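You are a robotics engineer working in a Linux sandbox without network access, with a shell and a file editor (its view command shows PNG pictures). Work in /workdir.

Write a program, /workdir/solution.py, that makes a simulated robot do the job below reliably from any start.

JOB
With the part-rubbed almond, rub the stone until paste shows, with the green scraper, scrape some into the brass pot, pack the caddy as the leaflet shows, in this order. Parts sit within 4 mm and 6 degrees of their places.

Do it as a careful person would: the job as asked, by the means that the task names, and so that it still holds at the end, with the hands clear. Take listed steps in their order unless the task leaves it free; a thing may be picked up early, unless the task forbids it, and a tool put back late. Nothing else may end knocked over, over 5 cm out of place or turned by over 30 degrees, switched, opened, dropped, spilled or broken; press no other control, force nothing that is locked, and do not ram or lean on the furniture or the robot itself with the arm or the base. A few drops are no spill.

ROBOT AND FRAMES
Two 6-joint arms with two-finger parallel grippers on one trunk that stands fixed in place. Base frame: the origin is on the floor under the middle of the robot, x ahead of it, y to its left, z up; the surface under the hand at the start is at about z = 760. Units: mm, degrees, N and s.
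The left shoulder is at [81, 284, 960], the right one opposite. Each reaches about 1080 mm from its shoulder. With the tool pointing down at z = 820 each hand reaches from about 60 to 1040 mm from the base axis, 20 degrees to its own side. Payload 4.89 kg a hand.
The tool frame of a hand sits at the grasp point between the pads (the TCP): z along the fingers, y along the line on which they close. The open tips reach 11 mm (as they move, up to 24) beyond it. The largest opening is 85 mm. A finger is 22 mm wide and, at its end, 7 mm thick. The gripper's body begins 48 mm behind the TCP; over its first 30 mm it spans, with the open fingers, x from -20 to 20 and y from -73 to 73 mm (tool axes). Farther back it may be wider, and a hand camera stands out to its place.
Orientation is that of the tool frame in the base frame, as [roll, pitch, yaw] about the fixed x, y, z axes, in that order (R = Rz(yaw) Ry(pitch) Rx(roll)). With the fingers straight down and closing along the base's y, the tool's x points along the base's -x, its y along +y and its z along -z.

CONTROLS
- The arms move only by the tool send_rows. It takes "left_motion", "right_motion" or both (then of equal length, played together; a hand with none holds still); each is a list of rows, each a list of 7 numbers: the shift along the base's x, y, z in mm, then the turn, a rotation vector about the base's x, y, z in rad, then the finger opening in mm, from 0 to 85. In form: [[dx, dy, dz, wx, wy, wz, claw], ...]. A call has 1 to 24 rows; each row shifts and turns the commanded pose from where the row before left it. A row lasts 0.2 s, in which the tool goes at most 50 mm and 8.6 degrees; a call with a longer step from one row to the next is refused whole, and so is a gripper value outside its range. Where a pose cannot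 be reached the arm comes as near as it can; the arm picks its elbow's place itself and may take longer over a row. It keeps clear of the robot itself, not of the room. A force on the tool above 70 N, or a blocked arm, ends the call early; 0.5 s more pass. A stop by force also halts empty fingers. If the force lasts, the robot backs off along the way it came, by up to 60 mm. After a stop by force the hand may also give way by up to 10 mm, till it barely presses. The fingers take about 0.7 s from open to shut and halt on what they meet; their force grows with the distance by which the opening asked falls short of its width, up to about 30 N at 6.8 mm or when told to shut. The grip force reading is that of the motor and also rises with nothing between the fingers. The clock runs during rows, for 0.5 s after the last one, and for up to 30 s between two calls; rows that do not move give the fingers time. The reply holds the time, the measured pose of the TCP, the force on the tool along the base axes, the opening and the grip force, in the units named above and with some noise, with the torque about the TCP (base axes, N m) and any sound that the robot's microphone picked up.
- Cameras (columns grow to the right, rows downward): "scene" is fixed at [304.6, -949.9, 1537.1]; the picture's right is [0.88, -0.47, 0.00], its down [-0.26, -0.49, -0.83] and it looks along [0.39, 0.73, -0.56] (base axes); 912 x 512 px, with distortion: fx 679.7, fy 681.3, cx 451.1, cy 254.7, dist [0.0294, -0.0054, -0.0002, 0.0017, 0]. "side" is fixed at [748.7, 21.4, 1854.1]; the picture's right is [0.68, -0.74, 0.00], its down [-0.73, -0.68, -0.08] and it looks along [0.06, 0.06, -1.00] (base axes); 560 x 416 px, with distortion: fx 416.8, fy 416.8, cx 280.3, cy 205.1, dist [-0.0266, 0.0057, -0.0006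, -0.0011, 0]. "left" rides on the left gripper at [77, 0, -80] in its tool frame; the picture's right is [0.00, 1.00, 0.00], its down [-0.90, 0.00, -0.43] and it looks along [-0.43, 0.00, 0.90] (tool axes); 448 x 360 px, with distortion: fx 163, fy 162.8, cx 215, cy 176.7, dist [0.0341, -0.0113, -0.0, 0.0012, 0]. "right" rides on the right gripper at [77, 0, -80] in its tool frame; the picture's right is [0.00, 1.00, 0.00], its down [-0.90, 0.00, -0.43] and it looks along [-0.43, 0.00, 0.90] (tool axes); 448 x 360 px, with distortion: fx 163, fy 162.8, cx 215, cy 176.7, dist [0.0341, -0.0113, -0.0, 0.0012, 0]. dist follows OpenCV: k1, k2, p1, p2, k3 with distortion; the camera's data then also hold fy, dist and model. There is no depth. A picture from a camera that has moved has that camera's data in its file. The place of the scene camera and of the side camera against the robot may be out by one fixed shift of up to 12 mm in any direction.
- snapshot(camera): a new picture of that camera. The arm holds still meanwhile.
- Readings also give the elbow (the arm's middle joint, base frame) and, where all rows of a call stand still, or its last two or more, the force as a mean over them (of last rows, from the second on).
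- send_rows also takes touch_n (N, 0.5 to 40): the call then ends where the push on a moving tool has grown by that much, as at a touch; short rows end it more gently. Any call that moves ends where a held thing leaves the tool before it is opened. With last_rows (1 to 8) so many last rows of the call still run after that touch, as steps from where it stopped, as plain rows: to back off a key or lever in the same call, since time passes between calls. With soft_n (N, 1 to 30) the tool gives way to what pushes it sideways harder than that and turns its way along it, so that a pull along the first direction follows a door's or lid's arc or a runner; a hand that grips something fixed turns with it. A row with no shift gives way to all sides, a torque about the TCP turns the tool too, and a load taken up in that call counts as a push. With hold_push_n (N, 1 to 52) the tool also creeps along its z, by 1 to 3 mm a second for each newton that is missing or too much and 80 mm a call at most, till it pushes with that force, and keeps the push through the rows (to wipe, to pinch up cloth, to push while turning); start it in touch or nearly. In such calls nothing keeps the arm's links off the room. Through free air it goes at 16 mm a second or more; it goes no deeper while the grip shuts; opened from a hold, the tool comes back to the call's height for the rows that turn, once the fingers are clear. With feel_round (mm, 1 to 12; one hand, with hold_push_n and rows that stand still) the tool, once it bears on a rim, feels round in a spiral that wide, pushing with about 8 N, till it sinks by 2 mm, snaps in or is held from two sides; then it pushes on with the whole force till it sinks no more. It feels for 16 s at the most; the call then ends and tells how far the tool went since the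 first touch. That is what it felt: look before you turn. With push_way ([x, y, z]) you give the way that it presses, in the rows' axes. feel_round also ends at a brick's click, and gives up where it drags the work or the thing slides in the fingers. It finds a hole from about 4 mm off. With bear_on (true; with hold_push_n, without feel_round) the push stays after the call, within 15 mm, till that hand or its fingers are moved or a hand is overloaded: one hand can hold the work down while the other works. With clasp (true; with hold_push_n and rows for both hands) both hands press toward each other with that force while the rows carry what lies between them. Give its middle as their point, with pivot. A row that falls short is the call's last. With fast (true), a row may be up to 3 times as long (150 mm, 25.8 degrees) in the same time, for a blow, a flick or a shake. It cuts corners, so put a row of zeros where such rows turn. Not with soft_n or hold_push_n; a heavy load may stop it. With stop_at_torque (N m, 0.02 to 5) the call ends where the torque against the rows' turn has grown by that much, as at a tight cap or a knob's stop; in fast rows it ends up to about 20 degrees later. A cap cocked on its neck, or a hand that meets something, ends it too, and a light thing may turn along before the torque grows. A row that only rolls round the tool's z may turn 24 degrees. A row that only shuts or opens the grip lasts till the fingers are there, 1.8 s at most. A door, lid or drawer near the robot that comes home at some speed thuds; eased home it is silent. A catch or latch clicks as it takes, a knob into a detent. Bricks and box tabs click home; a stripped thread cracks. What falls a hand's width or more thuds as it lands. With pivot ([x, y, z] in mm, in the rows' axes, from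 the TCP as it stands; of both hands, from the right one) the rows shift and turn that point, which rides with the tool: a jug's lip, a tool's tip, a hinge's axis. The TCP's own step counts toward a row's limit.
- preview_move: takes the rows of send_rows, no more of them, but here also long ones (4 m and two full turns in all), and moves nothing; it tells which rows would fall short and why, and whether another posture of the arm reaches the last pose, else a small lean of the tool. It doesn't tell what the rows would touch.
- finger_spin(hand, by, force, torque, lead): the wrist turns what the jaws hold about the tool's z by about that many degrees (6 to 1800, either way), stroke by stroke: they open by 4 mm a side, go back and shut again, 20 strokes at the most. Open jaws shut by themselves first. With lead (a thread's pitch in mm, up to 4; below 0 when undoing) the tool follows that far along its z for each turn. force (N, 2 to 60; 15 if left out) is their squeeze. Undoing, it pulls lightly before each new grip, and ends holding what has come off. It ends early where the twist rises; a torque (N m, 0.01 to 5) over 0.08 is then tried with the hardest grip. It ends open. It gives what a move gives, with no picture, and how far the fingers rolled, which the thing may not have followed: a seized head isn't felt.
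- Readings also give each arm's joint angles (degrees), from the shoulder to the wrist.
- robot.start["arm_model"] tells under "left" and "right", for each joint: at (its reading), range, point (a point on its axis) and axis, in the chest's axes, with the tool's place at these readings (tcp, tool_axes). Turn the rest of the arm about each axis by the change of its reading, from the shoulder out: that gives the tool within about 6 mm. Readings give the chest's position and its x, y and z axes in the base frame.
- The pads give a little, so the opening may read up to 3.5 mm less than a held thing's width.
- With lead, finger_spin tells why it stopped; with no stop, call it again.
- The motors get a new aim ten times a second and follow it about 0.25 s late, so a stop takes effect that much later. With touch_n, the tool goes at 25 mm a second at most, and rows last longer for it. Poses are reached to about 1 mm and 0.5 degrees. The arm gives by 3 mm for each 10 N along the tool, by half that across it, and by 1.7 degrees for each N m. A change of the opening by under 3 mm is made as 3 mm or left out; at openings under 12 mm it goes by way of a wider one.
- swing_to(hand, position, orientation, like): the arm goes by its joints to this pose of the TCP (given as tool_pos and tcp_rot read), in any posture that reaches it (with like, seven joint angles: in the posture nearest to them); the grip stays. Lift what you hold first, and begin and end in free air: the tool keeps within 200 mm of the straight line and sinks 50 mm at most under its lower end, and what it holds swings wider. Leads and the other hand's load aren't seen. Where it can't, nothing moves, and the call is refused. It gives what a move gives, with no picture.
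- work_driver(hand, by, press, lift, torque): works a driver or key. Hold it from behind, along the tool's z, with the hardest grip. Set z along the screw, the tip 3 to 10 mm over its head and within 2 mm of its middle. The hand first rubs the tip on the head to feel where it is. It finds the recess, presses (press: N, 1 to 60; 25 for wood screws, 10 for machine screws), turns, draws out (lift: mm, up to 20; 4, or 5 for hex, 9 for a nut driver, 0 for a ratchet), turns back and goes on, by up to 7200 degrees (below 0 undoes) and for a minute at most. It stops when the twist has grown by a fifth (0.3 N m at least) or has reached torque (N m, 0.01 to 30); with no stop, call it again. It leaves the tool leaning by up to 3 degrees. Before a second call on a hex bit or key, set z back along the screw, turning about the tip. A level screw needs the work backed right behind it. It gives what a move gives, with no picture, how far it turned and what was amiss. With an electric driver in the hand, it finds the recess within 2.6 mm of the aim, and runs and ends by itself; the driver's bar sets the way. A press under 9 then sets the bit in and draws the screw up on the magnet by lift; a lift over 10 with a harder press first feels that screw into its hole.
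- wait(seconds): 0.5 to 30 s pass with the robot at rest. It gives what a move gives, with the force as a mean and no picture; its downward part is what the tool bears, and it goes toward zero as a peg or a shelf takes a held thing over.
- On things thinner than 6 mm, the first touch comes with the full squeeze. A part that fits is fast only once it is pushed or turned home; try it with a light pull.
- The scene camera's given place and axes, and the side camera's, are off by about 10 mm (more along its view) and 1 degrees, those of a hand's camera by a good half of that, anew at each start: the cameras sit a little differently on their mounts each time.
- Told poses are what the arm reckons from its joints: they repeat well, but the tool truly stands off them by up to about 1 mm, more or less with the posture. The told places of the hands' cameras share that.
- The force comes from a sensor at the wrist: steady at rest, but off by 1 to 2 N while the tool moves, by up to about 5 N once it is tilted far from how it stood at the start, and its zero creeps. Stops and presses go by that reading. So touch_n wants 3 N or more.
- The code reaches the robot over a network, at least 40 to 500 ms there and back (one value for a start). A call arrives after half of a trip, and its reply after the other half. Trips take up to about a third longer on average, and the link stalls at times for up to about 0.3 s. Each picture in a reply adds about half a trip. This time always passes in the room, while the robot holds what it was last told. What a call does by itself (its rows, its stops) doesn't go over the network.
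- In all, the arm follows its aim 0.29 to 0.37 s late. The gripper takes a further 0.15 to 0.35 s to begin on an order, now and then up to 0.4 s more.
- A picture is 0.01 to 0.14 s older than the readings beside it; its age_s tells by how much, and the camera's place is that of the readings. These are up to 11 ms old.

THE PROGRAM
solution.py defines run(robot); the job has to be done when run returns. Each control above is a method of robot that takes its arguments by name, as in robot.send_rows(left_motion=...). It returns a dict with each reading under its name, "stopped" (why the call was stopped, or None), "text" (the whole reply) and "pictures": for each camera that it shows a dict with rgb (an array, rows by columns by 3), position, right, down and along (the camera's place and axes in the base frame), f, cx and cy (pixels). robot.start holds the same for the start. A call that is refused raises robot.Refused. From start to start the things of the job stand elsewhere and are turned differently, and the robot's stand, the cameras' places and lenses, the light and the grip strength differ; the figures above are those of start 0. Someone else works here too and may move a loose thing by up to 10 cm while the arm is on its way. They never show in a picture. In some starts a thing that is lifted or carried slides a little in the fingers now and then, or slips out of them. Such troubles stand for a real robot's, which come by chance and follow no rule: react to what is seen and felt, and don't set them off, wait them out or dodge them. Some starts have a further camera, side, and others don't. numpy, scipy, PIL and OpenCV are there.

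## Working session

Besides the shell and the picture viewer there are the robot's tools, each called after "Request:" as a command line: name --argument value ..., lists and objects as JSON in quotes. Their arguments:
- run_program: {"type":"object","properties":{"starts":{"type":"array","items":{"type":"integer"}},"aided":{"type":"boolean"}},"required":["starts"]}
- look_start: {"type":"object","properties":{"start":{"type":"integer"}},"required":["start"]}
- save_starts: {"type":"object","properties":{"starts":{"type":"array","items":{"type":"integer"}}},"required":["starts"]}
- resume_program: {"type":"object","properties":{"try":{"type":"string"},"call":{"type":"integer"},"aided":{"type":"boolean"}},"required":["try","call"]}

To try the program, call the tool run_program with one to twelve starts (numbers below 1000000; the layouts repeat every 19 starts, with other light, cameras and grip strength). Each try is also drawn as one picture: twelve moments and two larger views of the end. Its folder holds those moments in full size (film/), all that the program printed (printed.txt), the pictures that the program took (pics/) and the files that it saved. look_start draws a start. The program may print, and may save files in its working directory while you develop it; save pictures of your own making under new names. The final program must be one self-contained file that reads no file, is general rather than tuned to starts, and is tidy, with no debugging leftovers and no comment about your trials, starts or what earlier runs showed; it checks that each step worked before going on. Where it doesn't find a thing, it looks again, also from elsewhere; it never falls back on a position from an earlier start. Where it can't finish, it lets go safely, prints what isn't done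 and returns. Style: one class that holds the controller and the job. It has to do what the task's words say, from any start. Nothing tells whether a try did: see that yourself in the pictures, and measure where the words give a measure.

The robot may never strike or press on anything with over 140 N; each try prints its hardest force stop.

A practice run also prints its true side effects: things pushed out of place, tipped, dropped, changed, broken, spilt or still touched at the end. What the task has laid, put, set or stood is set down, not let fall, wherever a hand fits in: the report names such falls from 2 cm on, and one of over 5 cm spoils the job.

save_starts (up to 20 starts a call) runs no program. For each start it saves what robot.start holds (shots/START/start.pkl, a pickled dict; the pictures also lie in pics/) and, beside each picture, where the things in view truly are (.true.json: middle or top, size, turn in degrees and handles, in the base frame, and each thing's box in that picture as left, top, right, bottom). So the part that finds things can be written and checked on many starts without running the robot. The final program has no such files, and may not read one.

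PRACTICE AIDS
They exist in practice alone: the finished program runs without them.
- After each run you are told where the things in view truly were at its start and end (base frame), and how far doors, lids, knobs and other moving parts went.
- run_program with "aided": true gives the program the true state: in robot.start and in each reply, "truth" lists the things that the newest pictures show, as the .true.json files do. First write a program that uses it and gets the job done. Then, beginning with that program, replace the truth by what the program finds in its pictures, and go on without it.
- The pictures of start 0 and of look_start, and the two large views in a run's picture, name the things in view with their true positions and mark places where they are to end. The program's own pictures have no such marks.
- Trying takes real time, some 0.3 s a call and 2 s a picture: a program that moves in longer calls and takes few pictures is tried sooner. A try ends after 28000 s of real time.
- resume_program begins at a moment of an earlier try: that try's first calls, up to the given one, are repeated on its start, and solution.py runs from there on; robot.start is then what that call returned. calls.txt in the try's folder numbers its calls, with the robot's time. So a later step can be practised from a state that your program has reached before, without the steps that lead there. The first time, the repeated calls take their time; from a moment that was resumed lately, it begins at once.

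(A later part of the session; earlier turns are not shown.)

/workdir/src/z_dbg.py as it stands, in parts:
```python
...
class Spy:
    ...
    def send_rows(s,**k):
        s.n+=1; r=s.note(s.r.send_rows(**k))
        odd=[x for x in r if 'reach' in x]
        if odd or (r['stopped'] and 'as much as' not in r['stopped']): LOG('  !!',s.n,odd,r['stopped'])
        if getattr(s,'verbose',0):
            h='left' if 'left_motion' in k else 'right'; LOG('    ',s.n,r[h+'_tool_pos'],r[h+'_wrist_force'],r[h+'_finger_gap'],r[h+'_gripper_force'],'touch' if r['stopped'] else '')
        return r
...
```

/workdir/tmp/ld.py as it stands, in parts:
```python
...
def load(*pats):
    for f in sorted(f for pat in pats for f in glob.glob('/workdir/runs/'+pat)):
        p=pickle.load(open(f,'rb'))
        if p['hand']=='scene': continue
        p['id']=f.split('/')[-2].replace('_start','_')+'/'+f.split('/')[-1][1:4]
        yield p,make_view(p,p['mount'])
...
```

Request:
run_program --starts '[3008,3024,3025,3026,3027,3028,3029,3030,3031,3039,3040,3041]'

```text
start 3008: the program ran to its end; ended at 1299 s after 614 calls; force stops 0; side effects: turmeric broken; picture: runs/091_start3008/film.png
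truly, at the start (base frame, mm): part-rubbed almond middle [886.0, -241.0, 779.0], turned 152.0 degrees; rubbing stone middle [887.0, -227.0, 769.0], turned -86.0 degrees; green scraper middle [631.0, -20.0, 767.0], turned -6.0 degrees; brass pot middle [791.0, -370.0, 773.0], turned -94.0 degrees; teak caddy middle [604.0, -221.0, 769.0], turned -60.0 degrees; face-pack spatula middle [614.0, -547.0, 764.0], turned 13.0 degrees; sandalwood stick middle [644.0, 42.0, 768.0], turned -158.0 degrees; turmeric root middle [692.0, 118.0, 767.0], turned -23.0 degrees; nutmeg middle [660.0, 177.0, 769.0], turned -11.0 degrees; pot lid middle [628.0, -462.0, 773.0], turned -88.0 degrees; almond middle [790.0, 132.0, 764.0], turned 26.0 degrees; almond middle [775.0, -14.0, 764.0], turned -54.0 degrees; almond middle [814.0, 48.0, 768.0], turned 101.0 degrees; wide steel bowl middle [829.0, 43.0, 776.0], turned -94.0 degrees; almond middle [833.0, 59.0, 768.0], turned 76.0 degrees; almond middle [829.0, 29.0, 768.0], turned -74.0 degrees
truly, at the end (base frame, mm): part-rubbed almond middle [877.0, -261.0, 779.0], turned 155.0 degrees; rubbing stone middle [889.0, -228.0, 769.0], turned -86.0 degrees; green scraper middle [628.0, -21.0, 767.0], turned -7.0 degrees; brass pot middle [670.0, -307.0, 783.0], turned -88.0 degrees; teak caddy middle [604.0, -220.0, 769.0], turned -60.0 degrees; face-pack spatula middle [614.0, -547.0, 764.0], turned 13.0 degrees; sandalwood stick middle [644.0, 42.0, 768.0], turned -158.0 degrees; turmeric root middle [692.0, 117.0, 767.0], turned -23.0 degrees; nutmeg middle [649.0, -240.0, 779.0], turned -62.0 degrees; pot lid middle [670.0, -307.0, 803.0], turned -88.0 degrees; right table drawer middle [623.0, -534.0, 645.0], slid to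 0.0 (shut 0.0, open 300.0); small steel bowl middle [795.0, -486.0, 775.0], turned -94.0 degrees; teaspoon middle [796.0, -616.0, 767.0], turned -8.0 degrees; lid middle [836.0, -704.0, 800.0], turned -94.0 degrees; little glass jar middle [836.0, -704.0, 781.0], turned -94.0 degrees
truly, parts that move: kitchen scale tare button slides from 0 (shut) to 2 (open) mm: -0 at the start, -0 to -0 on the way, -0 at the end; right table drawer slides from 0 (shut) to 300 (open) mm: 0 at the start, 0 to 0 on the way, 0 at the end
Trying to scrape paste into the pot: the scraper slipped out of the fingers
Trying to pack the pot: the pot slipped out of the fingers
Trying to pack the turmeric: the turmeric slipped out of the fingers
Trying to pack the turmeric: the turmeric is not to be seen
Trying to pack the turmeric: the turmeric is not to be seen
Trying to pack the turmeric: the turmeric is not to be seen
Trying to pack the turmeric: the turmeric is not to be seen
Trying to pack the turmeric: the turmeric is not to be seen
Trying to pack the turmeric: the turmeric is not to be seen
Trying to pack the turmeric: the turmeric is not to be seen
Trying to pack the turmeric: the turmeric is not to be seen
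Trying to pack the turmeric: the turmeric is not to be seen
Not done: pack the turmeric, pack the sandalwood, pack the scraper, pack the spatula

start 3024: the program ran to its end; ended at 1020 s after 406 calls; force stops 0; side effects: none; picture: runs/091_start3024/film.png
truly, at the start (base frame, mm): part-rubbed almond middle [887.0, -77.0, 779.0], turned 121.0 degrees; rubbing stone middle [896.0, -65.0, 769.0], turned -117.0 degrees; green scraper middle [672.0, 77.0, 767.0], turned 172.0 degrees; brass pot middle [805.0, -251.0, 773.0], turned -83.0 degrees; teak caddy middle [659.0, -120.0, 769.0], turned -106.0 degrees; face-pack spatula middle [574.0, -424.0, 764.0], turned -93.0 degrees; sandalwood stick middle [688.0, 165.0, 768.0], turned 15.0 degrees; turmeric root middle [704.0, 234.0, 767.0], turned -3.0 degrees; nutmeg middle [685.0, 288.0, 769.0], turned 12.0 degrees; pot lid middle [695.0, -333.0, 773.0], turned -84.0 degrees; almond middle [798.0, 101.0, 764.0], turned -55.0 degrees; almond middle [816.0, 247.0, 764.0], turned 25.0 degrees; almond middle [838.0, 163.0, 768.0], turned 100.0 degrees; small steel bowl middle [808.0, -370.0, 775.0], turned -95.0 degrees; wide steel bowl middle [853.0, 158.0, 776.0], turned -95.0 degrees; almond middle [852.0, 144.0, 768.0], turned -75.0 degrees
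truly, at the end (base frame, mm): part-rubbed almond middle [866.0, -92.0, 779.0], turned 127.0 degrees; rubbing stone middle [896.0, -70.0, 769.0], turned -119.0 degrees; green scraper middle [684.0, -45.0, 777.0], turned -106.0 degrees; brass pot middle [641.0, -227.0, 783.0], turned -80.0 degrees; teak caddy middle [659.0, -120.0, 769.0], turned -106.0 degrees; face-pack spatula middle [719.0, -60.0, 774.0], turned -106.0 degrees; sandalwood stick middle [651.0, -18.0, 778.0], turned -106.0 degrees; turmeric root middle [622.0, -114.0, 777.0], turned -106.0 degrees; nutmeg middle [672.0, -166.0, 779.0], turned -110.0 degrees; pot lid middle [641.0, -227.0, 803.0], turned -84.0 degrees; sponge middle [792.0, -745.0, 776.0]; lid middle [845.0, -589.0, 800.0], turned -95.0 degrees; right table drawer middle [636.0, -416.0, 645.0], slid to 0.0 (shut 0.0, open 300.0); little glass jar middle [845.0, -589.0, 781.0], turned -95.0 degrees; teaspoon middle [807.0, -501.0, 767.0], turned -9.0 degrees
truly, parts that move: right table drawer slides from 0 (shut) to 300 (open) mm: 0 at the start, 0 to 0 on the way, 0 at the end
Trying to pack the pot: the pot slipped out of the fingers
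Done.

start 3025: the program ran to its end; ended at 852 s after 373 calls; force stops 0; side effects: none; picture: runs/091_start3025/film.png
truly, at the start (base frame, mm): part-rubbed almond middle [884.0, -7.0, 779.0], turned 166.0 degrees; rubbing stone middle [882.0, 8.0, 769.0], turned -72.0 degrees; green scraper middle [600.0, 193.0, 767.0], turned -10.0 degrees; brass pot middle [818.0, -152.0, 773.0], turned -70.0 degrees; teak caddy middle [613.0, -37.0, 769.0], turned -70.0 degrees; face-pack spatula middle [710.0, -356.0, 764.0], turned 107.0 degrees; sandalwood stick middle [592.0, 259.0, 768.0], turned 7.0 degrees; turmeric root middle [630.0, 319.0, 767.0], turned 33.0 degrees; nutmeg middle [639.0, 373.0, 769.0], turned 23.0 degrees; pot lid middle [661.0, -251.0, 773.0], turned -91.0 degrees; almond middle [745.0, 349.0, 764.0], turned 34.0 degrees; almond middle [749.0, 202.0, 764.0], turned -46.0 degrees; almond middle [780.0, 269.0, 768.0], turned 109.0 degrees; small steel bowl middle [832.0, -262.0, 775.0], turned -86.0 degrees; wide steel bowl middle [795.0, 266.0, 776.0], turned -86.0 degrees; almond middle [797.0, 282.0, 768.0], turned 84.0 degrees
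truly, at the end (base frame, mm): part-rubbed almond middle [878.0, -30.0, 779.0], turned 169.0 degrees; rubbing stone middle [880.0, 6.0, 769.0], turned -72.0 degrees; green scraper middle [588.0, 37.0, 777.0], turned -71.0 degrees; brass pot middle [660.0, -135.0, 783.0], turned -68.0 degrees; teak caddy middle [613.0, -37.0, 769.0], turned -70.0 degrees; face-pack spatula middle [626.0, 48.0, 774.0], turned -70.0 degrees; sandalwood stick middle [545.0, 40.0, 778.0], turned -70.0 degrees; turmeric root middle [579.0, -53.0, 777.0], turned -70.0 degrees; nutmeg middle [652.0, -66.0, 779.0], turned -71.0 degrees; pot lid middle [660.0, -135.0, 803.0], turned -92.0 degrees; hand mirror middle [768.0, 590.0, 766.0], turned -78.0 degrees; almond middle [745.0, 349.0, 764.0], turned 34.0 degrees
Done.

start 3026: the program ran to its end; ended at 908 s after 397 calls; force stops 0; side effects: none; picture: runs/091_start3026/film.png
truly, at the start (base frame, mm): part-rubbed almond middle [900.0, -175.0, 779.0], turned 122.0 degrees; rubbing stone middle [908.0, -164.0, 769.0], turned -116.0 degrees; green scraper middle [720.0, 11.0, 767.0], turned 1.0 degrees; brass pot middle [804.0, -362.0, 773.0], turned -68.0 degrees; teak caddy middle [628.0, -182.0, 769.0], turned 105.0 degrees; face-pack spatula middle [598.0, -519.0, 764.0], turned 154.0 degrees; sandalwood stick middle [699.0, 73.0, 768.0], turned -21.0 degrees; turmeric root middle [741.0, 134.0, 767.0], turned 7.0 degrees; nutmeg middle [696.0, 188.0, 769.0], turned -30.0 degrees; pot lid middle [688.0, -416.0, 773.0], turned -111.0 degrees; small steel bowl middle [817.0, -457.0, 775.0], turned -96.0 degrees; right table drawer middle [644.0, -500.0, 645.0], slid to 0.0 (shut 0.0, open 300.0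); almond middle [833.0, 160.0, 764.0], turned 24.0 degrees; almond middle [813.0, 14.0, 764.0], turned -56.0 degrees; almond middle [855.0, 75.0, 768.0], turned 99.0 degrees; wide steel bowl middle [870.0, 70.0, 776.0], turned -96.0 degrees
truly, at the end (base frame, mm): part-rubbed almond middle [882.0, -191.0, 779.0], turned 128.0 degrees; rubbing stone middle [909.0, -166.0, 769.0], turned -117.0 degrees; green scraper middle [646.0, -256.0, 777.0], turned 105.0 degrees; brass pot middle [588.0, -80.0, 783.0], turned -69.0 degrees; teak caddy middle [628.0, -182.0, 769.0], turned 105.0 degrees; face-pack spatula middle [609.0, -263.0, 774.0], turned 105.0 degrees; sandalwood stick middle [688.0, -263.0, 778.0], turned 105.0 degrees; turmeric root middle [663.0, -167.0, 777.0], turned 107.0 degrees; nutmeg middle [591.0, -149.0, 779.0], turned 105.0 degrees; pot lid middle [588.0, -80.0, 803.0], turned -111.0 degrees; right table drawer middle [644.0, -500.0, 645.0], slid to 0.0 (shut 0.0, open 300.0); teaspoon middle [814.0, -588.0, 767.0], turned -10.0 degrees; small steel bowl middle [817.0, -457.0, 775.0], turned -96.0 degrees; lid middle [851.0, -677.0, 800.0], turned -96.0 degrees; little glass jar middle [851.0, -677.0, 781.0], turned -96.0 degrees
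truly, parts that move: right table drawer slides from 0 (shut) to 300 (open) mm: 0 at the start, 0 to 0 on the way, 0 at the end; left table drawer slides from 0 (shut) to 300 (open) mm: 0 at the start, 0 to 0 on the way, 0 at the end
Done.

start 3027: the program ran to its end; ended at 1045 s after 439 calls; force stops 0; side effects: none; picture: runs/091_start3027/film.png
truly, at the start (base frame, mm): part-rubbed almond middle [886.0, -241.0, 779.0], turned 152.0 degrees; rubbing stone middle [887.0, -227.0, 769.0], turned -86.0 degrees; green scraper middle [631.0, -20.0, 767.0], turned -6.0 degrees; brass pot middle [791.0, -370.0, 773.0], turned -94.0 degrees; teak caddy middle [604.0, -221.0, 769.0], turned -60.0 degrees; face-pack spatula middle [614.0, -547.0, 764.0], turned 13.0 degrees; sandalwood stick middle [644.0, 42.0, 768.0], turned -158.0 degrees; turmeric root middle [692.0, 118.0, 767.0], turned -23.0 degrees; nutmeg middle [660.0, 177.0, 769.0], turned -11.0 degrees; pot lid middle [628.0, -462.0, 773.0], turned -88.0 degrees; almond middle [790.0, 132.0, 764.0], turned 26.0 degrees; almond middle [775.0, -14.0, 764.0], turned -54.0 degrees; almond middle [814.0, 48.0, 768.0], turned 101.0 degrees; wide steel bowl middle [829.0, 43.0, 776.0], turned -94.0 degrees; almond middle [833.0, 59.0, 768.0], turned 76.0 degrees; almond middle [829.0, 29.0, 768.0], turned -74.0 degrees
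truly, at the end (base frame, mm): part-rubbed almond middle [877.0, -261.0, 779.0], turned 159.0 degrees; rubbing stone middle [886.0, -225.0, 769.0], turned -79.0 degrees; green scraper middle [566.0, -151.0, 777.0], turned -60.0 degrees; brass pot middle [668.0, -308.0, 783.0], turned -96.0 degrees; teak caddy middle [604.0, -221.0, 769.0], turned -60.0 degrees; face-pack spatula middle [601.0, -135.0, 774.0], turned -60.0 degrees; sandalwood stick middle [524.0, -157.0, 778.0], turned 120.0 degrees; turmeric root middle [575.0, -245.0, 777.0], turned -60.0 degrees; nutmeg middle [649.0, -241.0, 779.0], turned -61.0 degrees; pot lid middle [668.0, -307.0, 803.0], turned -88.0 degrees; right table drawer middle [623.0, -534.0, 645.0], slid to 0.0 (shut 0.0, open 300.0); small steel bowl middle [795.0, -486.0, 775.0], turned -94.0 degrees; teaspoon middle [796.0, -616.0, 767.0], turned -8.0 degrees; lid middle [836.0, -704.0, 800.0], turned -94.0 degrees; little glass jar middle [836.0, -704.0, 781.0], turned -94.0 degrees
truly, parts that move: right table drawer slides from 0 (shut) to 300 (open) mm: 0 at the start, 0 to 0 on the way, 0 at the end
Trying to pack the spatula: the spatula does not sink into its place
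Clearing the hands: the spatula slipped out of the fingers
Done.

start 3028: the program ran to its end; ended at 873 s after 413 calls; force stops 0; side effects: none; picture: runs/091_start3028/film.png
truly, at the start (base frame, mm): part-rubbed almond middle [909.0, -247.0, 779.0], turned 129.0 degrees; rubbing stone middle [916.0, -234.0, 769.0], turned -109.0 degrees; green scraper middle [667.0, 3.0, 767.0], turned -3.0 degrees; brass pot middle [844.0, -374.0, 773.0], turned -104.0 degrees; teak caddy middle [655.0, -201.0, 769.0], turned -127.0 degrees; face-pack spatula middle [644.0, -519.0, 764.0], turned -169.0 degrees; sandalwood stick middle [694.0, 56.0, 768.0], turned 150.0 degrees; turmeric root middle [708.0, 130.0, 767.0], turned 19.0 degrees; nutmeg middle [736.0, 188.0, 769.0], turned -18.0 degrees; pot lid middle [703.0, -422.0, 773.0], turned -96.0 degrees; small steel bowl middle [831.0, -476.0, 775.0], turned -96.0 degrees; almond middle [833.0, -4.0, 764.0], turned -56.0 degrees; almond middle [854.0, 142.0, 764.0], turned 24.0 degrees; almond middle [875.0, 56.0, 768.0], turned 99.0 degrees; wide steel bowl middle [890.0, 51.0, 776.0], turned -96.0 degrees; almond middle [888.0, 37.0, 768.0], turned -76.0 degrees
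truly, at the end (base frame, mm): part-rubbed almond middle [893.0, -266.0, 779.0], turned 132.0 degrees; rubbing stone middle [919.0, -237.0, 769.0], turned -111.0 degrees; green scraper middle [704.0, -138.0, 777.0], turned -127.0 degrees; brass pot middle [600.0, -294.0, 783.0], turned -103.0 degrees; teak caddy middle [655.0, -201.0, 769.0], turned -127.0 degrees; face-pack spatula middle [732.0, -166.0, 774.0], turned -126.0 degrees; sandalwood stick middle [682.0, -102.0, 778.0], turned 53.0 degrees; turmeric root middle [623.0, -182.0, 777.0], turned -126.0 degrees; nutmeg middle [654.0, -250.0, 779.0], turned -128.0 degrees; pot lid middle [600.0, -295.0, 803.0], turned -96.0 degrees; right table drawer middle [658.0, -517.0, 645.0], slid to 0.0 (shut 0.0, open 300.0); small steel bowl middle [831.0, -476.0, 775.0], turned -96.0 degrees; teaspoon middle [827.0, -606.0, 767.0], turned -10.0 degrees
truly, parts that move: right table drawer slides from 0 (shut) to 300 (open) mm: 0 at the start, 0 to 0 on the way, 0 at the end
Trying to rub the stone: the fingertips stand on top of the almond
Done.

start 3029: the program ran to its end; ended at 896 s after 394 calls; force stops 0; side effects: none; picture: runs/091_start3029/film.png
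truly, at the start (base frame, mm): part-rubbed almond middle [933.0, -2.0, 779.0], turned 143.0 degrees; rubbing stone middle [937.0, 12.0, 769.0], turned -95.0 degrees; green scraper middle [657.0, 200.0, 767.0], turned 0.0 degrees; brass pot middle [809.0, -135.0, 773.0], turned -100.0 degrees; teak caddy middle [676.0, -18.0, 769.0], turned -84.0 degrees; face-pack spatula middle [683.0, -356.0, 764.0], turned -155.0 degrees; sandalwood stick middle [701.0, 253.0, 768.0], turned 10.0 degrees; turmeric root middle [731.0, 310.0, 767.0], turned -33.0 degrees; nutmeg middle [716.0, 366.0, 769.0], turned 0.0 degrees; pot lid middle [685.0, -228.0, 773.0], turned -97.0 degrees; almond middle [820.0, 190.0, 764.0], turned -51.0 degrees; almond middle [829.0, 337.0, 764.0], turned 29.0 degrees; almond middle [856.0, 253.0, 768.0], turned 104.0 degrees; wide steel bowl middle [872.0, 250.0, 776.0], turned -91.0 degrees; almond middle [871.0, 236.0, 768.0], turned -71.0 degrees; almond middle [875.0, 265.0, 768.0], turned 79.0 degrees
truly, at the end (base frame, mm): part-rubbed almond middle [922.0, -22.0, 779.0], turned 146.0 degrees; rubbing stone middle [938.0, 10.0, 769.0], turned -96.0 degrees; green scraper middle [669.0, 61.0, 777.0], turned -84.0 degrees; brass pot middle [700.0, -125.0, 783.0], turned -98.0 degrees; teak caddy middle [676.0, -18.0, 769.0], turned -84.0 degrees; face-pack spatula middle [709.0, 60.0, 774.0], turned -83.0 degrees; sandalwood stick middle [628.0, 72.0, 778.0], turned -84.0 degrees; turmeric root middle [639.0, -28.0, 777.0], turned -83.0 degrees; nutmeg middle [708.0, -55.0, 779.0], turned -84.0 degrees; pot lid middle [700.0, -126.0, 803.0], turned -97.0 degrees
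Trying to pack the pot: the pot slipped out of the fingers
Done.

start 3030: the program ran to its end; ended at 855 s after 347 calls; force stops 0; side effects: none; picture: runs/091_start3030/film.png
truly, at the start (base frame, mm): part-rubbed almond middle [919.0, -46.0, 779.0], turned 133.0 degrees; rubbing stone middle [925.0, -33.0, 769.0], turned -105.0 degrees; green scraper middle [709.0, 105.0, 767.0], turned 167.0 degrees; brass pot middle [870.0, -246.0, 773.0], turned -111.0 degrees; teak caddy middle [686.0, -113.0, 769.0], turned -89.0 degrees; face-pack spatula middle [744.0, -419.0, 764.0], turned -29.0 degrees; sandalwood stick middle [700.0, 181.0, 768.0], turned 14.0 degrees; turmeric root middle [737.0, 249.0, 767.0], turned -12.0 degrees; nutmeg middle [734.0, 316.0, 769.0], turned -8.0 degrees; pot lid middle [731.0, -322.0, 773.0], turned -83.0 degrees; almond middle [830.0, 132.0, 764.0], turned -49.0 degrees; almond middle [833.0, 280.0, 764.0], turned 31.0 degrees; almond middle [864.0, 197.0, 768.0], turned 106.0 degrees; wide steel bowl middle [879.0, 194.0, 776.0], turned -89.0 degrees; almond middle [880.0, 180.0, 768.0], turned -69.0 degrees; almond middle [882.0, 210.0, 768.0], turned 81.0 degrees
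truly, at the end (base frame, mm): part-rubbed almond middle [903.0, -66.0, 779.0], turned 138.0 degrees; rubbing stone middle [922.0, -34.0, 769.0], turned -104.0 degrees; green scraper middle [688.0, -35.0, 777.0], turned -89.0 degrees; brass pot middle [700.0, -221.0, 783.0], turned -111.0 degrees; teak caddy middle [686.0, -113.0, 769.0], turned -89.0 degrees; face-pack spatula middle [726.0, -37.0, 774.0], turned -89.0 degrees; sandalwood stick middle [648.0, -17.0, 778.0], turned -89.0 degrees; turmeric root middle [650.0, -118.0, 777.0], turned -89.0 degrees; nutmeg middle [715.0, -152.0, 779.0], turned -90.0 degrees; pot lid middle [700.0, -221.0, 803.0], turned -83.0 degrees
truly, parts that move: right table drawer slides from 0 (shut) to 300 (open) mm: 0 at the start, 0 to 0 on the way, 0 at the end
Done.

start 3031: the program ran to its end; ended at 764 s after 342 calls; force stops 0; side effects: none; picture: runs/091_start3031/film.png
truly, at the start (base frame, mm): part-rubbed almond middle [846.0, -130.0, 779.0], turned 137.0 degrees; rubbing stone middle [851.0, -116.0, 769.0], turned -101.0 degrees; green scraper middle [667.0, 83.0, 767.0], turned -9.0 degrees; brass pot middle [816.0, -266.0, 773.0], turned -95.0 degrees; teak caddy middle [616.0, -126.0, 769.0], turned -111.0 degrees; face-pack spatula middle [676.0, -447.0, 764.0], turned 173.0 degrees; sandalwood stick middle [605.0, 152.0, 768.0], turned 31.0 degrees; turmeric root middle [657.0, 216.0, 767.0], turned -3.0 degrees; nutmeg middle [669.0, 285.0, 769.0], turned 5.0 degrees; pot lid middle [664.0, -343.0, 773.0], turned -95.0 degrees; small steel bowl middle [816.0, -368.0, 775.0], turned -90.0 degrees; almond middle [763.0, 100.0, 764.0], turned -50.0 degrees; almond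 middle [768.0, 248.0, 764.0], turned 30.0 degrees; almond middle [798.0, 165.0, 768.0], turned 105.0 degrees; wide steel bowl middle [813.0, 162.0, 776.0], turned -90.0 degrees; almond middle [814.0, 147.0, 768.0], turned -70.0 degrees
truly, at the end (base frame, mm): part-rubbed almond middle [833.0, -147.0, 779.0], turned 139.0 degrees; rubbing stone middle [853.0, -117.0, 769.0], turned -101.0 degrees; green scraper middle [645.0, -54.0, 777.0], turned -111.0 degrees; brass pot middle [588.0, -231.0, 783.0], turned -96.0 degrees; teak caddy middle [616.0, -126.0, 769.0], turned -111.0 degrees; face-pack spatula middle [681.0, -70.0, 774.0], turned -111.0 degrees; sandalwood stick middle [615.0, -23.0, 778.0], turned -111.0 degrees; turmeric root middle [580.0, -117.0, 777.0], turned -110.0 degrees; nutmeg middle [627.0, -174.0, 779.0], turned -112.0 degrees; pot lid middle [589.0, -231.0, 803.0], turned -95.0 degrees; right table drawer middle [648.0, -429.0, 645.0], slid to 0.0 (shut 0.0, open 300.0); hand mirror middle [807.0, 486.0, 766.0], turned -82.0 degrees; lid middle [871.0, -583.0, 800.0], turned -90.0 degrees
truly, parts that move: right table drawer slides from 0 (shut) to 300 (open) mm: 0 at the start, 0 to 0 on the way, 0 at the end
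Done.

start 3039: the program ran to its end; ended at 840 s after 390 calls; force stops 0; side effects: none; picture: runs/091_start3039/film.png
truly, at the start (base frame, mm): part-rubbed almond middle [904.0, -157.0, 779.0], turned 144.0 degrees; rubbing stone middle [908.0, -142.0, 769.0], turned -94.0 degrees; green scraper middle [713.0, 49.0, 767.0], turned 1.0 degrees; brass pot middle [876.0, -283.0, 773.0], turned -103.0 degrees; teak caddy middle [720.0, -130.0, 769.0], turned -87.0 degrees; face-pack spatula middle [720.0, -485.0, 764.0], turned -96.0 degrees; sandalwood stick middle [734.0, 108.0, 768.0], turned 149.0 degrees; turmeric root middle [728.0, 168.0, 767.0], turned -7.0 degrees; nutmeg middle [735.0, 241.0, 769.0], turned -13.0 degrees; pot lid middle [724.0, -365.0, 773.0], turned -100.0 degrees; small steel bowl middle [881.0, -403.0, 775.0], turned -89.0 degrees; almond middle [826.0, 212.0, 764.0], turned 31.0 degrees; almond middle [823.0, 65.0, 764.0], turned -49.0 degrees; almond middle [857.0, 130.0, 768.0], turned 106.0 degrees; wide steel bowl middle [872.0, 127.0, 776.0], turned -89.0 degrees; almond middle [875.0, 143.0, 768.0], turned 81.0 degrees
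truly, at the end (base frame, mm): part-rubbed almond middle [892.0, -175.0, 779.0], turned 146.0 degrees; rubbing stone middle [909.0, -144.0, 769.0], turned -94.0 degrees; green scraper middle [719.0, -52.0, 777.0], turned -87.0 degrees; brass pot middle [738.0, -237.0, 783.0], turned -99.0 degrees; teak caddy middle [720.0, -130.0, 769.0], turned -87.0 degrees; face-pack spatula middle [758.0, -53.0, 774.0], turned -87.0 degrees; sandalwood stick middle [679.0, -35.0, 778.0], turned 93.0 degrees; turmeric root middle [683.0, -138.0, 777.0], turned -87.0 degrees; nutmeg middle [751.0, -169.0, 779.0], turned -87.0 degrees; pot lid middle [739.0, -238.0, 803.0], turned -100.0 degrees; right table drawer middle [714.0, -466.0, 645.0], slid to 0.0 (shut 0.0, open 300.0)
truly, parts that move: right table drawer slides from 0 (shut) to 300 (open) mm: 0 at the start, 0 to 0 on the way, 0 at the end
Done.

start 3040: the program ran to its end; ended at 834 s after 385 calls; force stops 0; side effects: none; picture: runs/091_start3040/film.png
truly, at the start (base frame, mm): part-rubbed almond middle [961.0, 70.0, 779.0], turned 171.0 degrees; rubbing stone middle [958.0, 85.0, 769.0], turned -67.0 degrees; green scraper middle [708.0, 241.0, 767.0], turned 0.0 degrees; brass pot middle [893.0, -111.0, 773.0], turned -72.0 degrees; teak caddy middle [707.0, 11.0, 769.0], turned -106.0 degrees; face-pack spatula middle [695.0, -299.0, 764.0], turned 83.0 degrees; sandalwood stick middle [670.0, 304.0, 768.0], turned 15.0 degrees; turmeric root middle [709.0, 370.0, 767.0], turned 26.0 degrees; nutmeg middle [697.0, 415.0, 769.0], turned -7.0 degrees; pot lid middle [798.0, -243.0, 773.0], turned -61.0 degrees; almond middle [832.0, 394.0, 764.0], turned 33.0 degrees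; almond middle [865.0, 313.0, 768.0], turned 108.0 degrees; almond middle [883.0, 326.0, 768.0], turned 83.0 degrees; wide steel bowl middle [881.0, 310.0, 776.0], turned -87.0 degrees; almond middle [833.0, 247.0, 764.0], turned -47.0 degrees; almond middle [881.0, 296.0, 768.0], turned -67.0 degrees
truly, at the end (base frame, mm): part-rubbed almond middle [964.0, 117.0, 779.0], turned 172.0 degrees; rubbing stone middle [957.0, 85.0, 769.0], turned -72.0 degrees; green scraper middle [729.0, 85.0, 777.0], turned -105.0 degrees; brass pot middle [689.0, -97.0, 783.0], turned -72.0 degrees; teak caddy middle [707.0, 11.0, 769.0], turned -106.0 degrees; face-pack spatula middle [767.0, 71.0, 774.0], turned -105.0 degrees; sandalwood stick middle [697.0, 113.0, 778.0], turned -106.0 degrees; turmeric root middle [670.0, 17.0, 777.0], turned -105.0 degrees; nutmeg middle [724.0, -36.0, 779.0], turned -106.0 degrees; pot lid middle [690.0, -97.0, 803.0], turned -62.0 degrees
truly, parts that move: right table drawer slides from 0 (shut) to 300 (open) mm: 0 at the start, 0 to 0 on the way, 0 at the end
Done.

start 3041: the program ran to its end; ended at 1034 s after 385 calls; force stops 0; side effects: none; picture: runs/091_start3041/film.png
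truly, at the start (base frame, mm): part-rubbed almond middle [973.0, 1.0, 779.0], turned 157.0 degrees; rubbing stone middle [974.0, 16.0, 769.0], turned -81.0 degrees; green scraper middle [736.0, 148.0, 767.0], turned -174.0 degrees; brass pot middle [899.0, -197.0, 773.0], turned -91.0 degrees; teak caddy middle [758.0, -52.0, 769.0], turned -90.0 degrees; face-pack spatula middle [769.0, -372.0, 764.0], turned 163.0 degrees; sandalwood stick middle [716.0, 233.0, 768.0], turned -10.0 degrees; turmeric root middle [742.0, 297.0, 767.0], turned 19.0 degrees; nutmeg middle [722.0, 349.0, 769.0], turned 7.0 degrees; pot lid middle [848.0, -283.0, 773.0], turned -81.0 degrees; almond middle [856.0, 332.0, 764.0], turned 36.0 degrees; almond middle [867.0, 185.0, 764.0], turned -44.0 degrees; almond middle [895.0, 253.0, 768.0], turned 111.0 degrees; wide steel bowl middle [910.0, 251.0, 776.0], turned -84.0 degrees; almond middle [911.0, 267.0, 768.0], turned 86.0 degrees; almond middle [912.0, 237.0, 768.0], turned -64.0 degrees
truly, at the end (base frame, mm): part-rubbed almond middle [984.0, 42.0, 779.0], turned 158.0 degrees; rubbing stone middle [971.0, 17.0, 769.0], turned -91.0 degrees; green scraper middle [722.0, 27.0, 777.0], turned -90.0 degrees; brass pot middle [732.0, -159.0, 783.0], turned -91.0 degrees; teak caddy middle [720.0, -51.0, 769.0], turned -90.0 degrees; face-pack spatula middle [761.0, 23.0, 774.0], turned -89.0 degrees; sandalwood stick middle [683.0, 44.0, 778.0], turned -90.0 degrees; turmeric root middle [684.0, -55.0, 777.0], turned -90.0 degrees; nutmeg middle [748.0, -91.0, 779.0], turned -91.0 degrees; pot lid middle [733.0, -159.0, 803.0], turned -80.0 degrees
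Done.
```

```bash
cd /workdir; head -3 runs/091_start3008/calls.txt | cut -c1-300; grep -n "12\.8\b" runs/091_start3008/calls.txt | cut -c1-260 | head; echo; sed -n 324,332p runs/079_start3008/calls.txt | cut -c1-260; cat runs/080_start3008/printed.txt | tail -22
```

```text
1 3.2 s send_rows
2 5.5 s send_rows
3 5.6 s snapshot
245:245 612.8 s send_rows

324 709.5 s send_rows
325 710.4 s send_rows
326 710.5 s snapshot
327 712.7 s send_rows
328 715.2 s send_rows
329 717.0 s send_rows
330 721.1 s send_rows
331 724.0 s send_rows
332 724.1 s snapshot
left_tcp_rot: [-179.7, 0.1, 180.0]
left_wrist_force: [0.0, 0.0, -0.2]
left_mean force: [-0.24, 0.02, -0.16]
left_torque: [0.02, 0.02, 0.02]
left_finger_gap: 85.1
left_gripper_force: 0.0
left_joint angles: [-40.4, -5.7, 0.0, 116.8, 110.9, 89.7, -40.4]
left_elbow: [32.0, 387.0, 1383.1]
right_tool_pos: [690.7, 118.3, 785.6]
right_tcp_rot: [-180.0, -0.1, 157.7]
right_wrist_force: [0.3, -0.3, 0.0]
right_mean force: [0.02, -0.18, -0.09]
right_torque: [0.02, 0.05, -0.01]
right_finger_gap: 10.4
right_gripper_force: 33.2
right_joint angles: [31.1, 57.9, 0.0, 56.0, 113.8, 89.9, 53.4]
right_elbow: [363.9, -228.0, 1186.0]
right joints allow a turn about the tool's z of: [120.0, -220.0]
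chest position: [-0.0, -0.0, 959.7]
chest axes: [[1.0, 0.0, 0.0], [0.0, 1.0, 0.0], [0.0, 0.0, 1.0]]
stopped in row 1 (right hand): the held thing left the tool; the commanded pose is now the measured one
None 11.2 0.0
```

```bash
cd /workdir; for r in 083 084 085 086 087; do echo "== $r"; cut -c1-420 runs/${r}_start3008/log.txt | head -12; done
```

```text
== 083
s12 11.6/0/1.4 12.3/0/1.8 12.0/0/1.6 12.0/0/1.3 12.3/0/1.5 12.0/0/1.3 12.0/0/1.3 11.6/0/1.7 11.6/0/1.3 12.3/0/1.4 12.0/0/1.5 12.0/0/1.4 11.6/0/1.4 12.0/0/1.4 12.0/0/1.4 11.6/0/1.5 11.6/0/1.3 12.3/0/1.3 12.0/0/1.3 11.6/0/1.3
s11 11.6/0/1.4 11.2/0/1.3 10.8/0/1.4 10.8/0/1.4 11.2/0/1.3 11.2/0/1.3 10.8/0/1.3 11.6/0/1.4 10.8/0/1.3 11.6/0/1.7 11.2/0/1.5 11.2/0/1.4 11.6/0/1.3 11.2/0/1.3 10.8/0/1.3 11.6/0/1.3 11.6/0/1.3 11.2/0/1.3 10.8/0/1.4 11.6/0/1.3
s13 12.7/0/1.3 13.1/0/1.3 12.7/0/1.5 12.7/0/1.3 13.1/0/1.4 13.1/0/1.3 12.7/0/1.3 12.7/0/1.3 12.7/0/1.4 13.7/0/1.3 13.1/0/1.3 13.1/0/1.3 12.7/0/1.4 13.1/0/1.4 12.7/0/1.5 12.7/0/1.3 13.7/0/1.4 13.1/0/1.3 12.7/0/1.3 12.7/0/1.3
s10 9.7/0/1.3 10.4/0/1.4 10.1/0/1.3 10.1/0/1.4 10.4/0/1.5 10.1/0/1.5 9.7/0/1.4 9.7/0/1.3 9.7/0/1.5 10.4/0/1.3 10.1/0/1.3 10.1/0/1.3 9.7/0/1.5 10.1/0/1.3 10.1/0/1.4 9.7/0/1.3 9.1/0/1.4 10.4/0/1.3 10.1/0/1.3 9.7/0/1.4
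ramp 12.3/0/1.7 12.0/0/2.1 11.6/0/1.8 11.6/0/1.7 12.0/0/1.7 12.0/0/1.7 11.6/0/1.7 12.0/0/1.9 12.3/0/1.8 12.0/0/1.9 12.0/0/2.1 11.6/0/1.9 12.3/0/1.7 12.0/0/1.8 11.6/0/1.7 12.3/0/2.0 12.0/0/2.1 12.0/0/1.9 11.6/0/1.8 12.0/0/1.7
two 11.2/0/1.4 10.8/0/1.2 11.6/0/1.3 11.6/0/1.1 11.2/0/1.1 10.8/0/1.4 11.6/0/1.3 11.2/0/1.3 11.6/0/1.4 11.2/0/1.4 10.8/0/1.4 11.6/0/1.7 11.2/0/1.1 10.8/0/1.3 11.6/0/1.3 11.6/0/1.3 11.2/0/1.3 10.8/0/1.2 11.6/0/1.3 10.8/0/1.3
mov 11.2/0/2.9 10.8/0/3.0 11.6/0/2.7 11.6/0/2.7 11.2/0/2.7 10.8/0/2.9 11.6/0/2.5 11.2/0/2.7 11.6/0/2.7 11.2/0/2.9 10.8/0/2.7 11.6/0/2.9 11.2/0/2.7 10.8/0/2.7 11.6/0/2.9 11.6/0/2.7 11.2/0/2.7 10.8/0/2.9 11.6/0/2.7 10.8/0/2.9
movramp 11.2/0/4.3 10.8/0/4.2 10.8/0/4.5 11.2/0/4.4 11.2/0/4.8 12.0/0/4.1 11.6/0/4.4 11.6/0/4.7 11.6/0/4.3 11.2/0/4.4 11.2/0/4.1 11.6/0/4.3 11.2/0/4.3 12.0/0/4.3 10.8/0/4.8 11.6/0/4.3 11.2/0/4.4 10.8/0/4.4 11.6/0/4.3 10.8/0/4.2
== 084
s12 14.1/17/1.5 14.1/16/1.3 14.1/21/1.6 14.1/20/1.5 14.1/20/1.7 14.1/16/1.3 14.1/20/1.5 14.1/21/1.4 14.1/17/1.5 14.1/20/2.2 14.1/17/1.6 14.1/18/1.3 14.1/20/1.6 14.1/17/1.3 14.1/16/1.3 14.1/17/1.5 14.1/20/1.6 14.1/16/1.6
s11 14.1/17/1.5 14.1/16/1.6 14.1/16/1.5 14.1/16/1.4 14.1/17/1.4 14.1/17/1.7 14.1/17/1.7 14.1/18/1.5 14.1/17/1.5 14.1/17/1.5 14.1/16/1.5 14.1/18/1.7 14.1/17/1.7 14.1/17/1.6 14.1/17/1.5 14.1/17/1.6 14.1/17/1.6 14.1/17/1.5
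s13 14.1/2/1.4 14.1/2/1.5 14.1/2/1.4 14.1/2/1.3 14.1/2/1.3 14.1/3/1.5 14.1/2/1.3 14.1/2/1.4 14.1/2/1.3 14.1/2/1.4 14.1/3/1.2 14.1/2/1.3 14.1/3/1.4 14.1/2/1.3 14.1/3/1.3 14.1/2/1.3 14.1/2/1.3 14.1/2/1.4
s10 14.1/19/1.3 14.1/18/2.0 14.1/19/1.5 14.1/19/1.5 14.1/19/1.3 14.1/19/1.3 14.1/19/1.3 14.1/19/1.3 14.1/19/1.3 14.1/18/2.1 14.1/19/1.7 14.1/18/1.6 14.1/19/2.0 14.1/18/1.3 14.1/18/1.3 14.1/18/2.1 14.1/20/2.0 14.1/19/1.9
ramp 14.1/18/2.0 14.1/18/1.8 14.1/18/1.7 14.1/18/1.8 14.1/18/1.7 14.1/18/1.9 14.1/18/2.0 14.1/18/1.9 14.1/18/2.3 14.1/18/1.8 14.1/18/2.1 14.1/18/2.1 14.1/17/1.8 14.1/18/1.7 14.1/18/2.3 14.1/18/1.9 14.1/18/1.8 14.1/18/1.8
two 14.1/18/1.1 14.1/18/1.2 14.1/20/2.2 14.1/20/1.4 14.1/18/1.5 14.1/17/1.6 14.1/18/1.5 14.1/17/1.5 14.1/16/1.1 14.1/20/1.5 14.1/18/1.7 14.1/18/1.1 14.1/17/1.6 14.1/16/1.1 14.1/17/1.3 14.1/19/1.1 14.1/18/1.5 14.1/17/1.5
mov 14.1/17/2.9 14.1/17/2.9 14.1/17/2.5 14.1/17/2.9 14.1/16/2.9 14.1/17/3.0 14.1/17/3.0 14.1/17/3.0 14.1/17/3.3 14.1/17/2.8 14.1/17/2.7 14.1/17/2.7 14.1/17/2.9 14.1/20/2.9 14.1/17/2.9 14.1/18/2.5 14.1/17/3.0 14.1/17/3.0
movramp 14.1/18/4.6 14.1/16/4.4 14.1/17/4.4 14.1/17/4.3 14.1/20/4.3 14.1/18/4.6 14.1/19/4.3 14.1/18/4.7 14.1/17/4.7 14.1/20/4.3 14.1/19/4.4 14.1/18/4.4 14.1/20/4.4 14.1/20/4.4 14.1/20/4.3 14.1/20/4.3 14.1/18/4.3 14.1/20/4.5
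== 085
['stopped', 'text', 'every row is in reach', 'truth', 'pictures']
10.4/34/2.6 11.2/0/3.8 11.2/0/4.9 11.2/0/6.0 | 11.2/0/1.5 11.2/0/2.6 11.2/0/3.8 11.2/0/4.9
11.2/0/1.4 11.2/0/2.5 11.2/0/3.8 11.2/0/4.9 | 
== 086
13.7/10/1.5 13.7/10/2.5 13.7/10/3.4 | 13.7/9/1.6 13.7/10/2.6 13.7/9/3.5 | 13.7/9/1.5 13.7/10/2.4 13.7/9/3.4
13.7/9/1.5 13.7/9/2.4 13.7/9/3.4 | 14.1/8/1.5 14.1/8/2.4 14.1/8/3.4 | 14.1/8/1.5 14.1/9/2.5 14.1/8/3.4
14.1/8/1.5 14.1/8/2.4 14.1/8/3.3 | 14.1/9/1.5 14.1/8/2.4 14.1/8/3.4 | 14.1/8/1.5 14.1/8/2.5 14.1/8/3.4
14.1/8/1.5 14.1/8/2.4 14.1/8/3.4 | 14.1/8/1.5 14.1/8/2.5 14.1/8/3.4 | 14.1/8/1.5 14.1/8/2.4 14.1/8/3.4
14.1/8/1.5 14.1/8/2.5 14.1/8/3.4 | 14.1/8/1.5 14.1/7/2.5 14.1/8/3.4 | 14.1/9/1.6 14.1/8/2.5 14.1/8/3.4
14.1/8/1.5 14.1/8/2.5 14.1/9/3.4 | 14.1/8/1.7 14.1/8/2.7 14.1/8/3.6 | 14.1/8/1.5 14.1/9/2.5 14.1/9/3.4
14.1/8/1.6 14.1/8/2.5 14.1/8/3.4 | 14.1/8/1.5 14.1/8/2.4 14.1/8/3.3 | 14.1/8/1.5 14.1/8/2.4 14.1/8/3.3
14.1/8/1.5 14.1/9/2.5 14.1/8/3.4 | 14.1/9/1.5 14.1/8/2.4 14.1/8/3.4 | 14.1/9/1.5 14.1/9/2.4 14.1/9/3.4
14.1/8/1.5 14.1/9/2.5 14.1/8/3.4 | 14.1/8/1.5 14.1/8/2.5 14.1/8/3.4 | 14.1/8/1.5 14.1/9/2.4 14.1/8/3.4
14.1/9/1.5 14.1/8/2.5 14.1/8/3.4 | 14.1/9/1.6 14.1/8/2.5 14.1/8/3.4 | 14.1/8/1.5 14.1/8/2.4 14.1/9/3.3
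14.1/8/1.5 14.1/8/2.4 14.1/8/3.4 | 14.1/9/1.5 14.1/9/2.4 14.1/8/3.3 | 14.1/8/1.5 14.1/8/2.4 14.1/8/3.4
14.1/9/1.6 14.1/8/2.5 14.1/8/3.4 | 14.1/8/1.5 14.1/8/2.4 14.1/8/3.5 | 14.1/8/1.5 14.1/8/2.6 14.1/8/3.5
== 087

 tick
12.3/17/1.6 12.3/2/1.6 12.3/3/1.6 12.3/1/1.6 12.3/3/1.6 12.3/2/1.5 12.3/2/1.5 12.3/3/1.5 12.3/2/1.6 12.3/2/1.6 12.3/2/1.6 12.3/3/1.6 12.0/4/1.6 12.3/2/1.6 12.3/2/1.6 12.3/2/1.5 12.3/3/1.5 12.3/3/1.6 12.3/2/1.5 12.3/3/1.6 12.0/0/1.6 
```

```bash
cd /workdir; python3 - <<'E'
import glob,json
import numpy as np
calls=[l.split() for l in open('runs/091_start3008/calls.txt')]
snaps=[c for c in calls if c[3]=='snapshot']
fs=[f for f in sorted(glob.glob('runs/091_start3008/pics/*.json')) if 'true' not in f]
print(len(fs),len(snaps),fs[:6])
for f in fs:
    j=json.load(open(f))
    if np.linalg.norm(np.array(j['position'][:2])-[692,118])<100: print(f,np.round(j['position']),{k:v for k,v in j.items() if k in('clock','time','age_s')})
for i,c in enumerate(snaps):
    if 330<int(c[0])<420: print(i+1,c[0],c[1],end=' | ')
E
```

```text
189 185 ['runs/091_start3008/pics/000_left.json', 'runs/091_start3008/pics/000_right.json', 'runs/091_start3008/pics/000_scene.json', 'runs/091_start3008/pics/000_side.json', 'runs/091_start3008/pics/004_right.json', 'runs/091_start3008/pics/006_right.json']
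runs/091_start3008/pics/193_right.json [622.  64. 936.] {'age_s': 0.046}
runs/091_start3008/pics/316_right.json [626. 175. 935.] {'age_s': 0.048}
runs/091_start3008/pics/336_right.json [660. 111. 935.] {'age_s': 0.029}
runs/091_start3008/pics/340_right.json [622. 149. 891.] {'age_s': 0.048}
runs/091_start3008/pics/349_right.json [677. 127. 936.] {'age_s': 0.054}
runs/091_start3008/pics/389_right.json [676. 123. 937.] {'age_s': 0.045}
runs/091_start3008/pics/424_right.json [677. 123. 935.] {'age_s': 0.042}
runs/091_start3008/pics/459_right.json [676. 123. 935.] {'age_s': 0.023}
runs/091_start3008/pics/494_right.json [676. 124. 935.] {'age_s': 0.024}
runs/091_start3008/pics/498_right.json [647.  40. 935.] {'age_s': 0.023}
runs/091_start3008/pics/531_right.json [676. 126. 934.] {'age_s': 0.025}
runs/091_start3008/pics/568_right.json [676. 122. 935.] {'age_s': 0.034}
runs/091_start3008/pics/572_right.json [642.  38. 936.] {'age_s': 0.036}
runs/091_start3008/pics/605_right.json [675. 126. 935.] {'age_s': 0.025}
runs/091_start3008/pics/640_right.json [676. 123. 935.] {'age_s': 0.036}
68 332 759.6 | 69 334 763.0 | 70 335 763.3 | 71 338 769.3 | 72 340 772.6 | 73 342 776.7 | 74 344 780.5 | 75 346 784.4 | 76 348 787.7 | 77 351 795.0 | 78 354 801.8 | 79 357 808.7 | 80 360 814.0 | 81 363 817.3 | 82 366 822.4 | 83 368 827.2 | 84 369 827.6 | 85 372 835.0 | 86 374 838.3 | 87 376 841.6 | 88 378 844.7 | 89 380 849.4 | 90 382 852.5 | 91 385 859.1 | 92 388 866.8 | 93 391 874.3 | 94 394 879.8 | 95 397 884.0 | 96 400 890.0 | 97 402 894.7 | 98 403 895.1 | 99 406 902.6 | 100 408 905.9 | 101 410 908.6 | 102 412 912.3 | 103 414 917.9 | 104 416 921.0 | 105 419 927.5 | 
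```

```bash
cd /workdir; python3 - <<'E'
import glob,json
import numpy as np, cv2
calls=[l.split() for l in open('runs/091_start3008/calls.txt')]
snaps=[c for c in calls if c[3]=='snapshot']
fs=[f for f in sorted(glob.glob('runs/091_start3008/pics/*.json')) if 'true' not in f][4:]
for f,c in zip(fs,snaps):
    if f.split('/')[-1][:3] in('316','336','340','349'): print(f,c)
ims=[cv2.resize(cv2.imread(f'runs/091_start3008/pics/{n}_right.png')[100:300,115:315],None,fx=2,fy=2,interpolation=cv2.INTER_CUBIC) for n in (336,340,349)]
cv2.imwrite('tmp/v91.png',np.hstack(ims))
E
sed -n 296,322p runs/091_start3008/calls.txt | tr '\n' ';'
```

```text
runs/091_start3008/pics/316_right.json ['270', '644.5', 's', 'snapshot']
runs/091_start3008/pics/336_right.json ['289', '682.2', 's', 'snapshot']
runs/091_start3008/pics/340_right.json ['293', '687.3', 's', 'snapshot']
runs/091_start3008/pics/349_right.json ['302', '704.4', 's', 'snapshot']
296 691.8 s send_rows;297 693.2 s send_rows;298 697.4 s send_rows;299 701.0 s send_rows;300 701.2 s snapshot;301 704.3 s send_rows;302 704.4 s snapshot;303 706.7 s send_rows;304 706.9 s snapshot;305 710.6 s send_rows;306 710.7 s snapshot;307 713.3 s send_rows;308 713.5 s snapshot;309 716.4 s send_rows;310 716.5 s snapshot;311 718.3 s send_rows;312 718.4 s snapshot;313 721.3 s send_rows;314 724.2 s send_rows;315 724.4 s snapshot;316 727.4 s send_rows;317 731.7 s send_rows;318 731.9 s snapshot;319 735.6 s send_rows;320 739.2 s send_rows;321 739.4 s snapshot;322 743.2 s send_rows;
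```

View /workdir/tmp/v91.png

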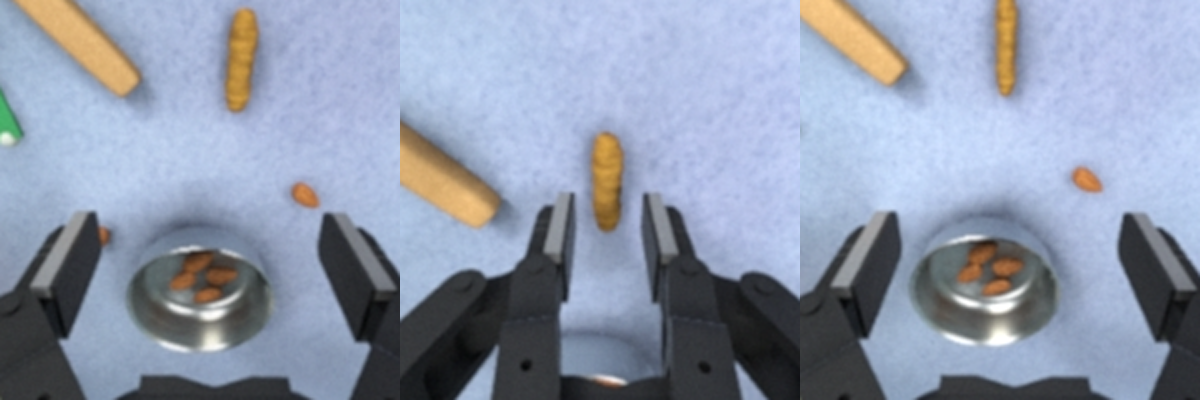

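```bash
cd /workdir; sed -n 289,298p runs/091_start3008/calls.txt | tr '\n' ';'; cat > solution.py <<'E'
import numpy as np, time
def run(robot):
    s=robot.start
    print({k:s[k] for k in s if k.startswith('right') or k in('clock','stopped')})
    t=[s['clock']]
    def rd(r): return '%.1f/%.1f/%.1f'%(r['right_finger_gap'],r['right_gripper_force'],r['clock']-t[0])+('!'+r['stopped'] if r['stopped'] else '')
    def one(o): return robot.send_rows(right_motion=[[0,0,0,0,0,0,o]])
    r=one(12.8); print(rd(r), r['right_wrist_force'])
    for _ in range(3): r=robot.wait(seconds=0.5); print(rd(r))
    r=robot.send_rows(right_motion=[[0,0,5,0,0,0,12.8]]*4); print(rd(r))
E
```

```text
289 682.2 s snapshot;290 685.3 s send_rows;291 686.3 s send_rows;292 687.2 s send_rows;293 687.3 s snapshot;294 689.5 s send_rows;295 690.9 s send_rows;296 691.8 s send_rows;297 693.2 s send_rows;298 697.4 s send_rows;
```

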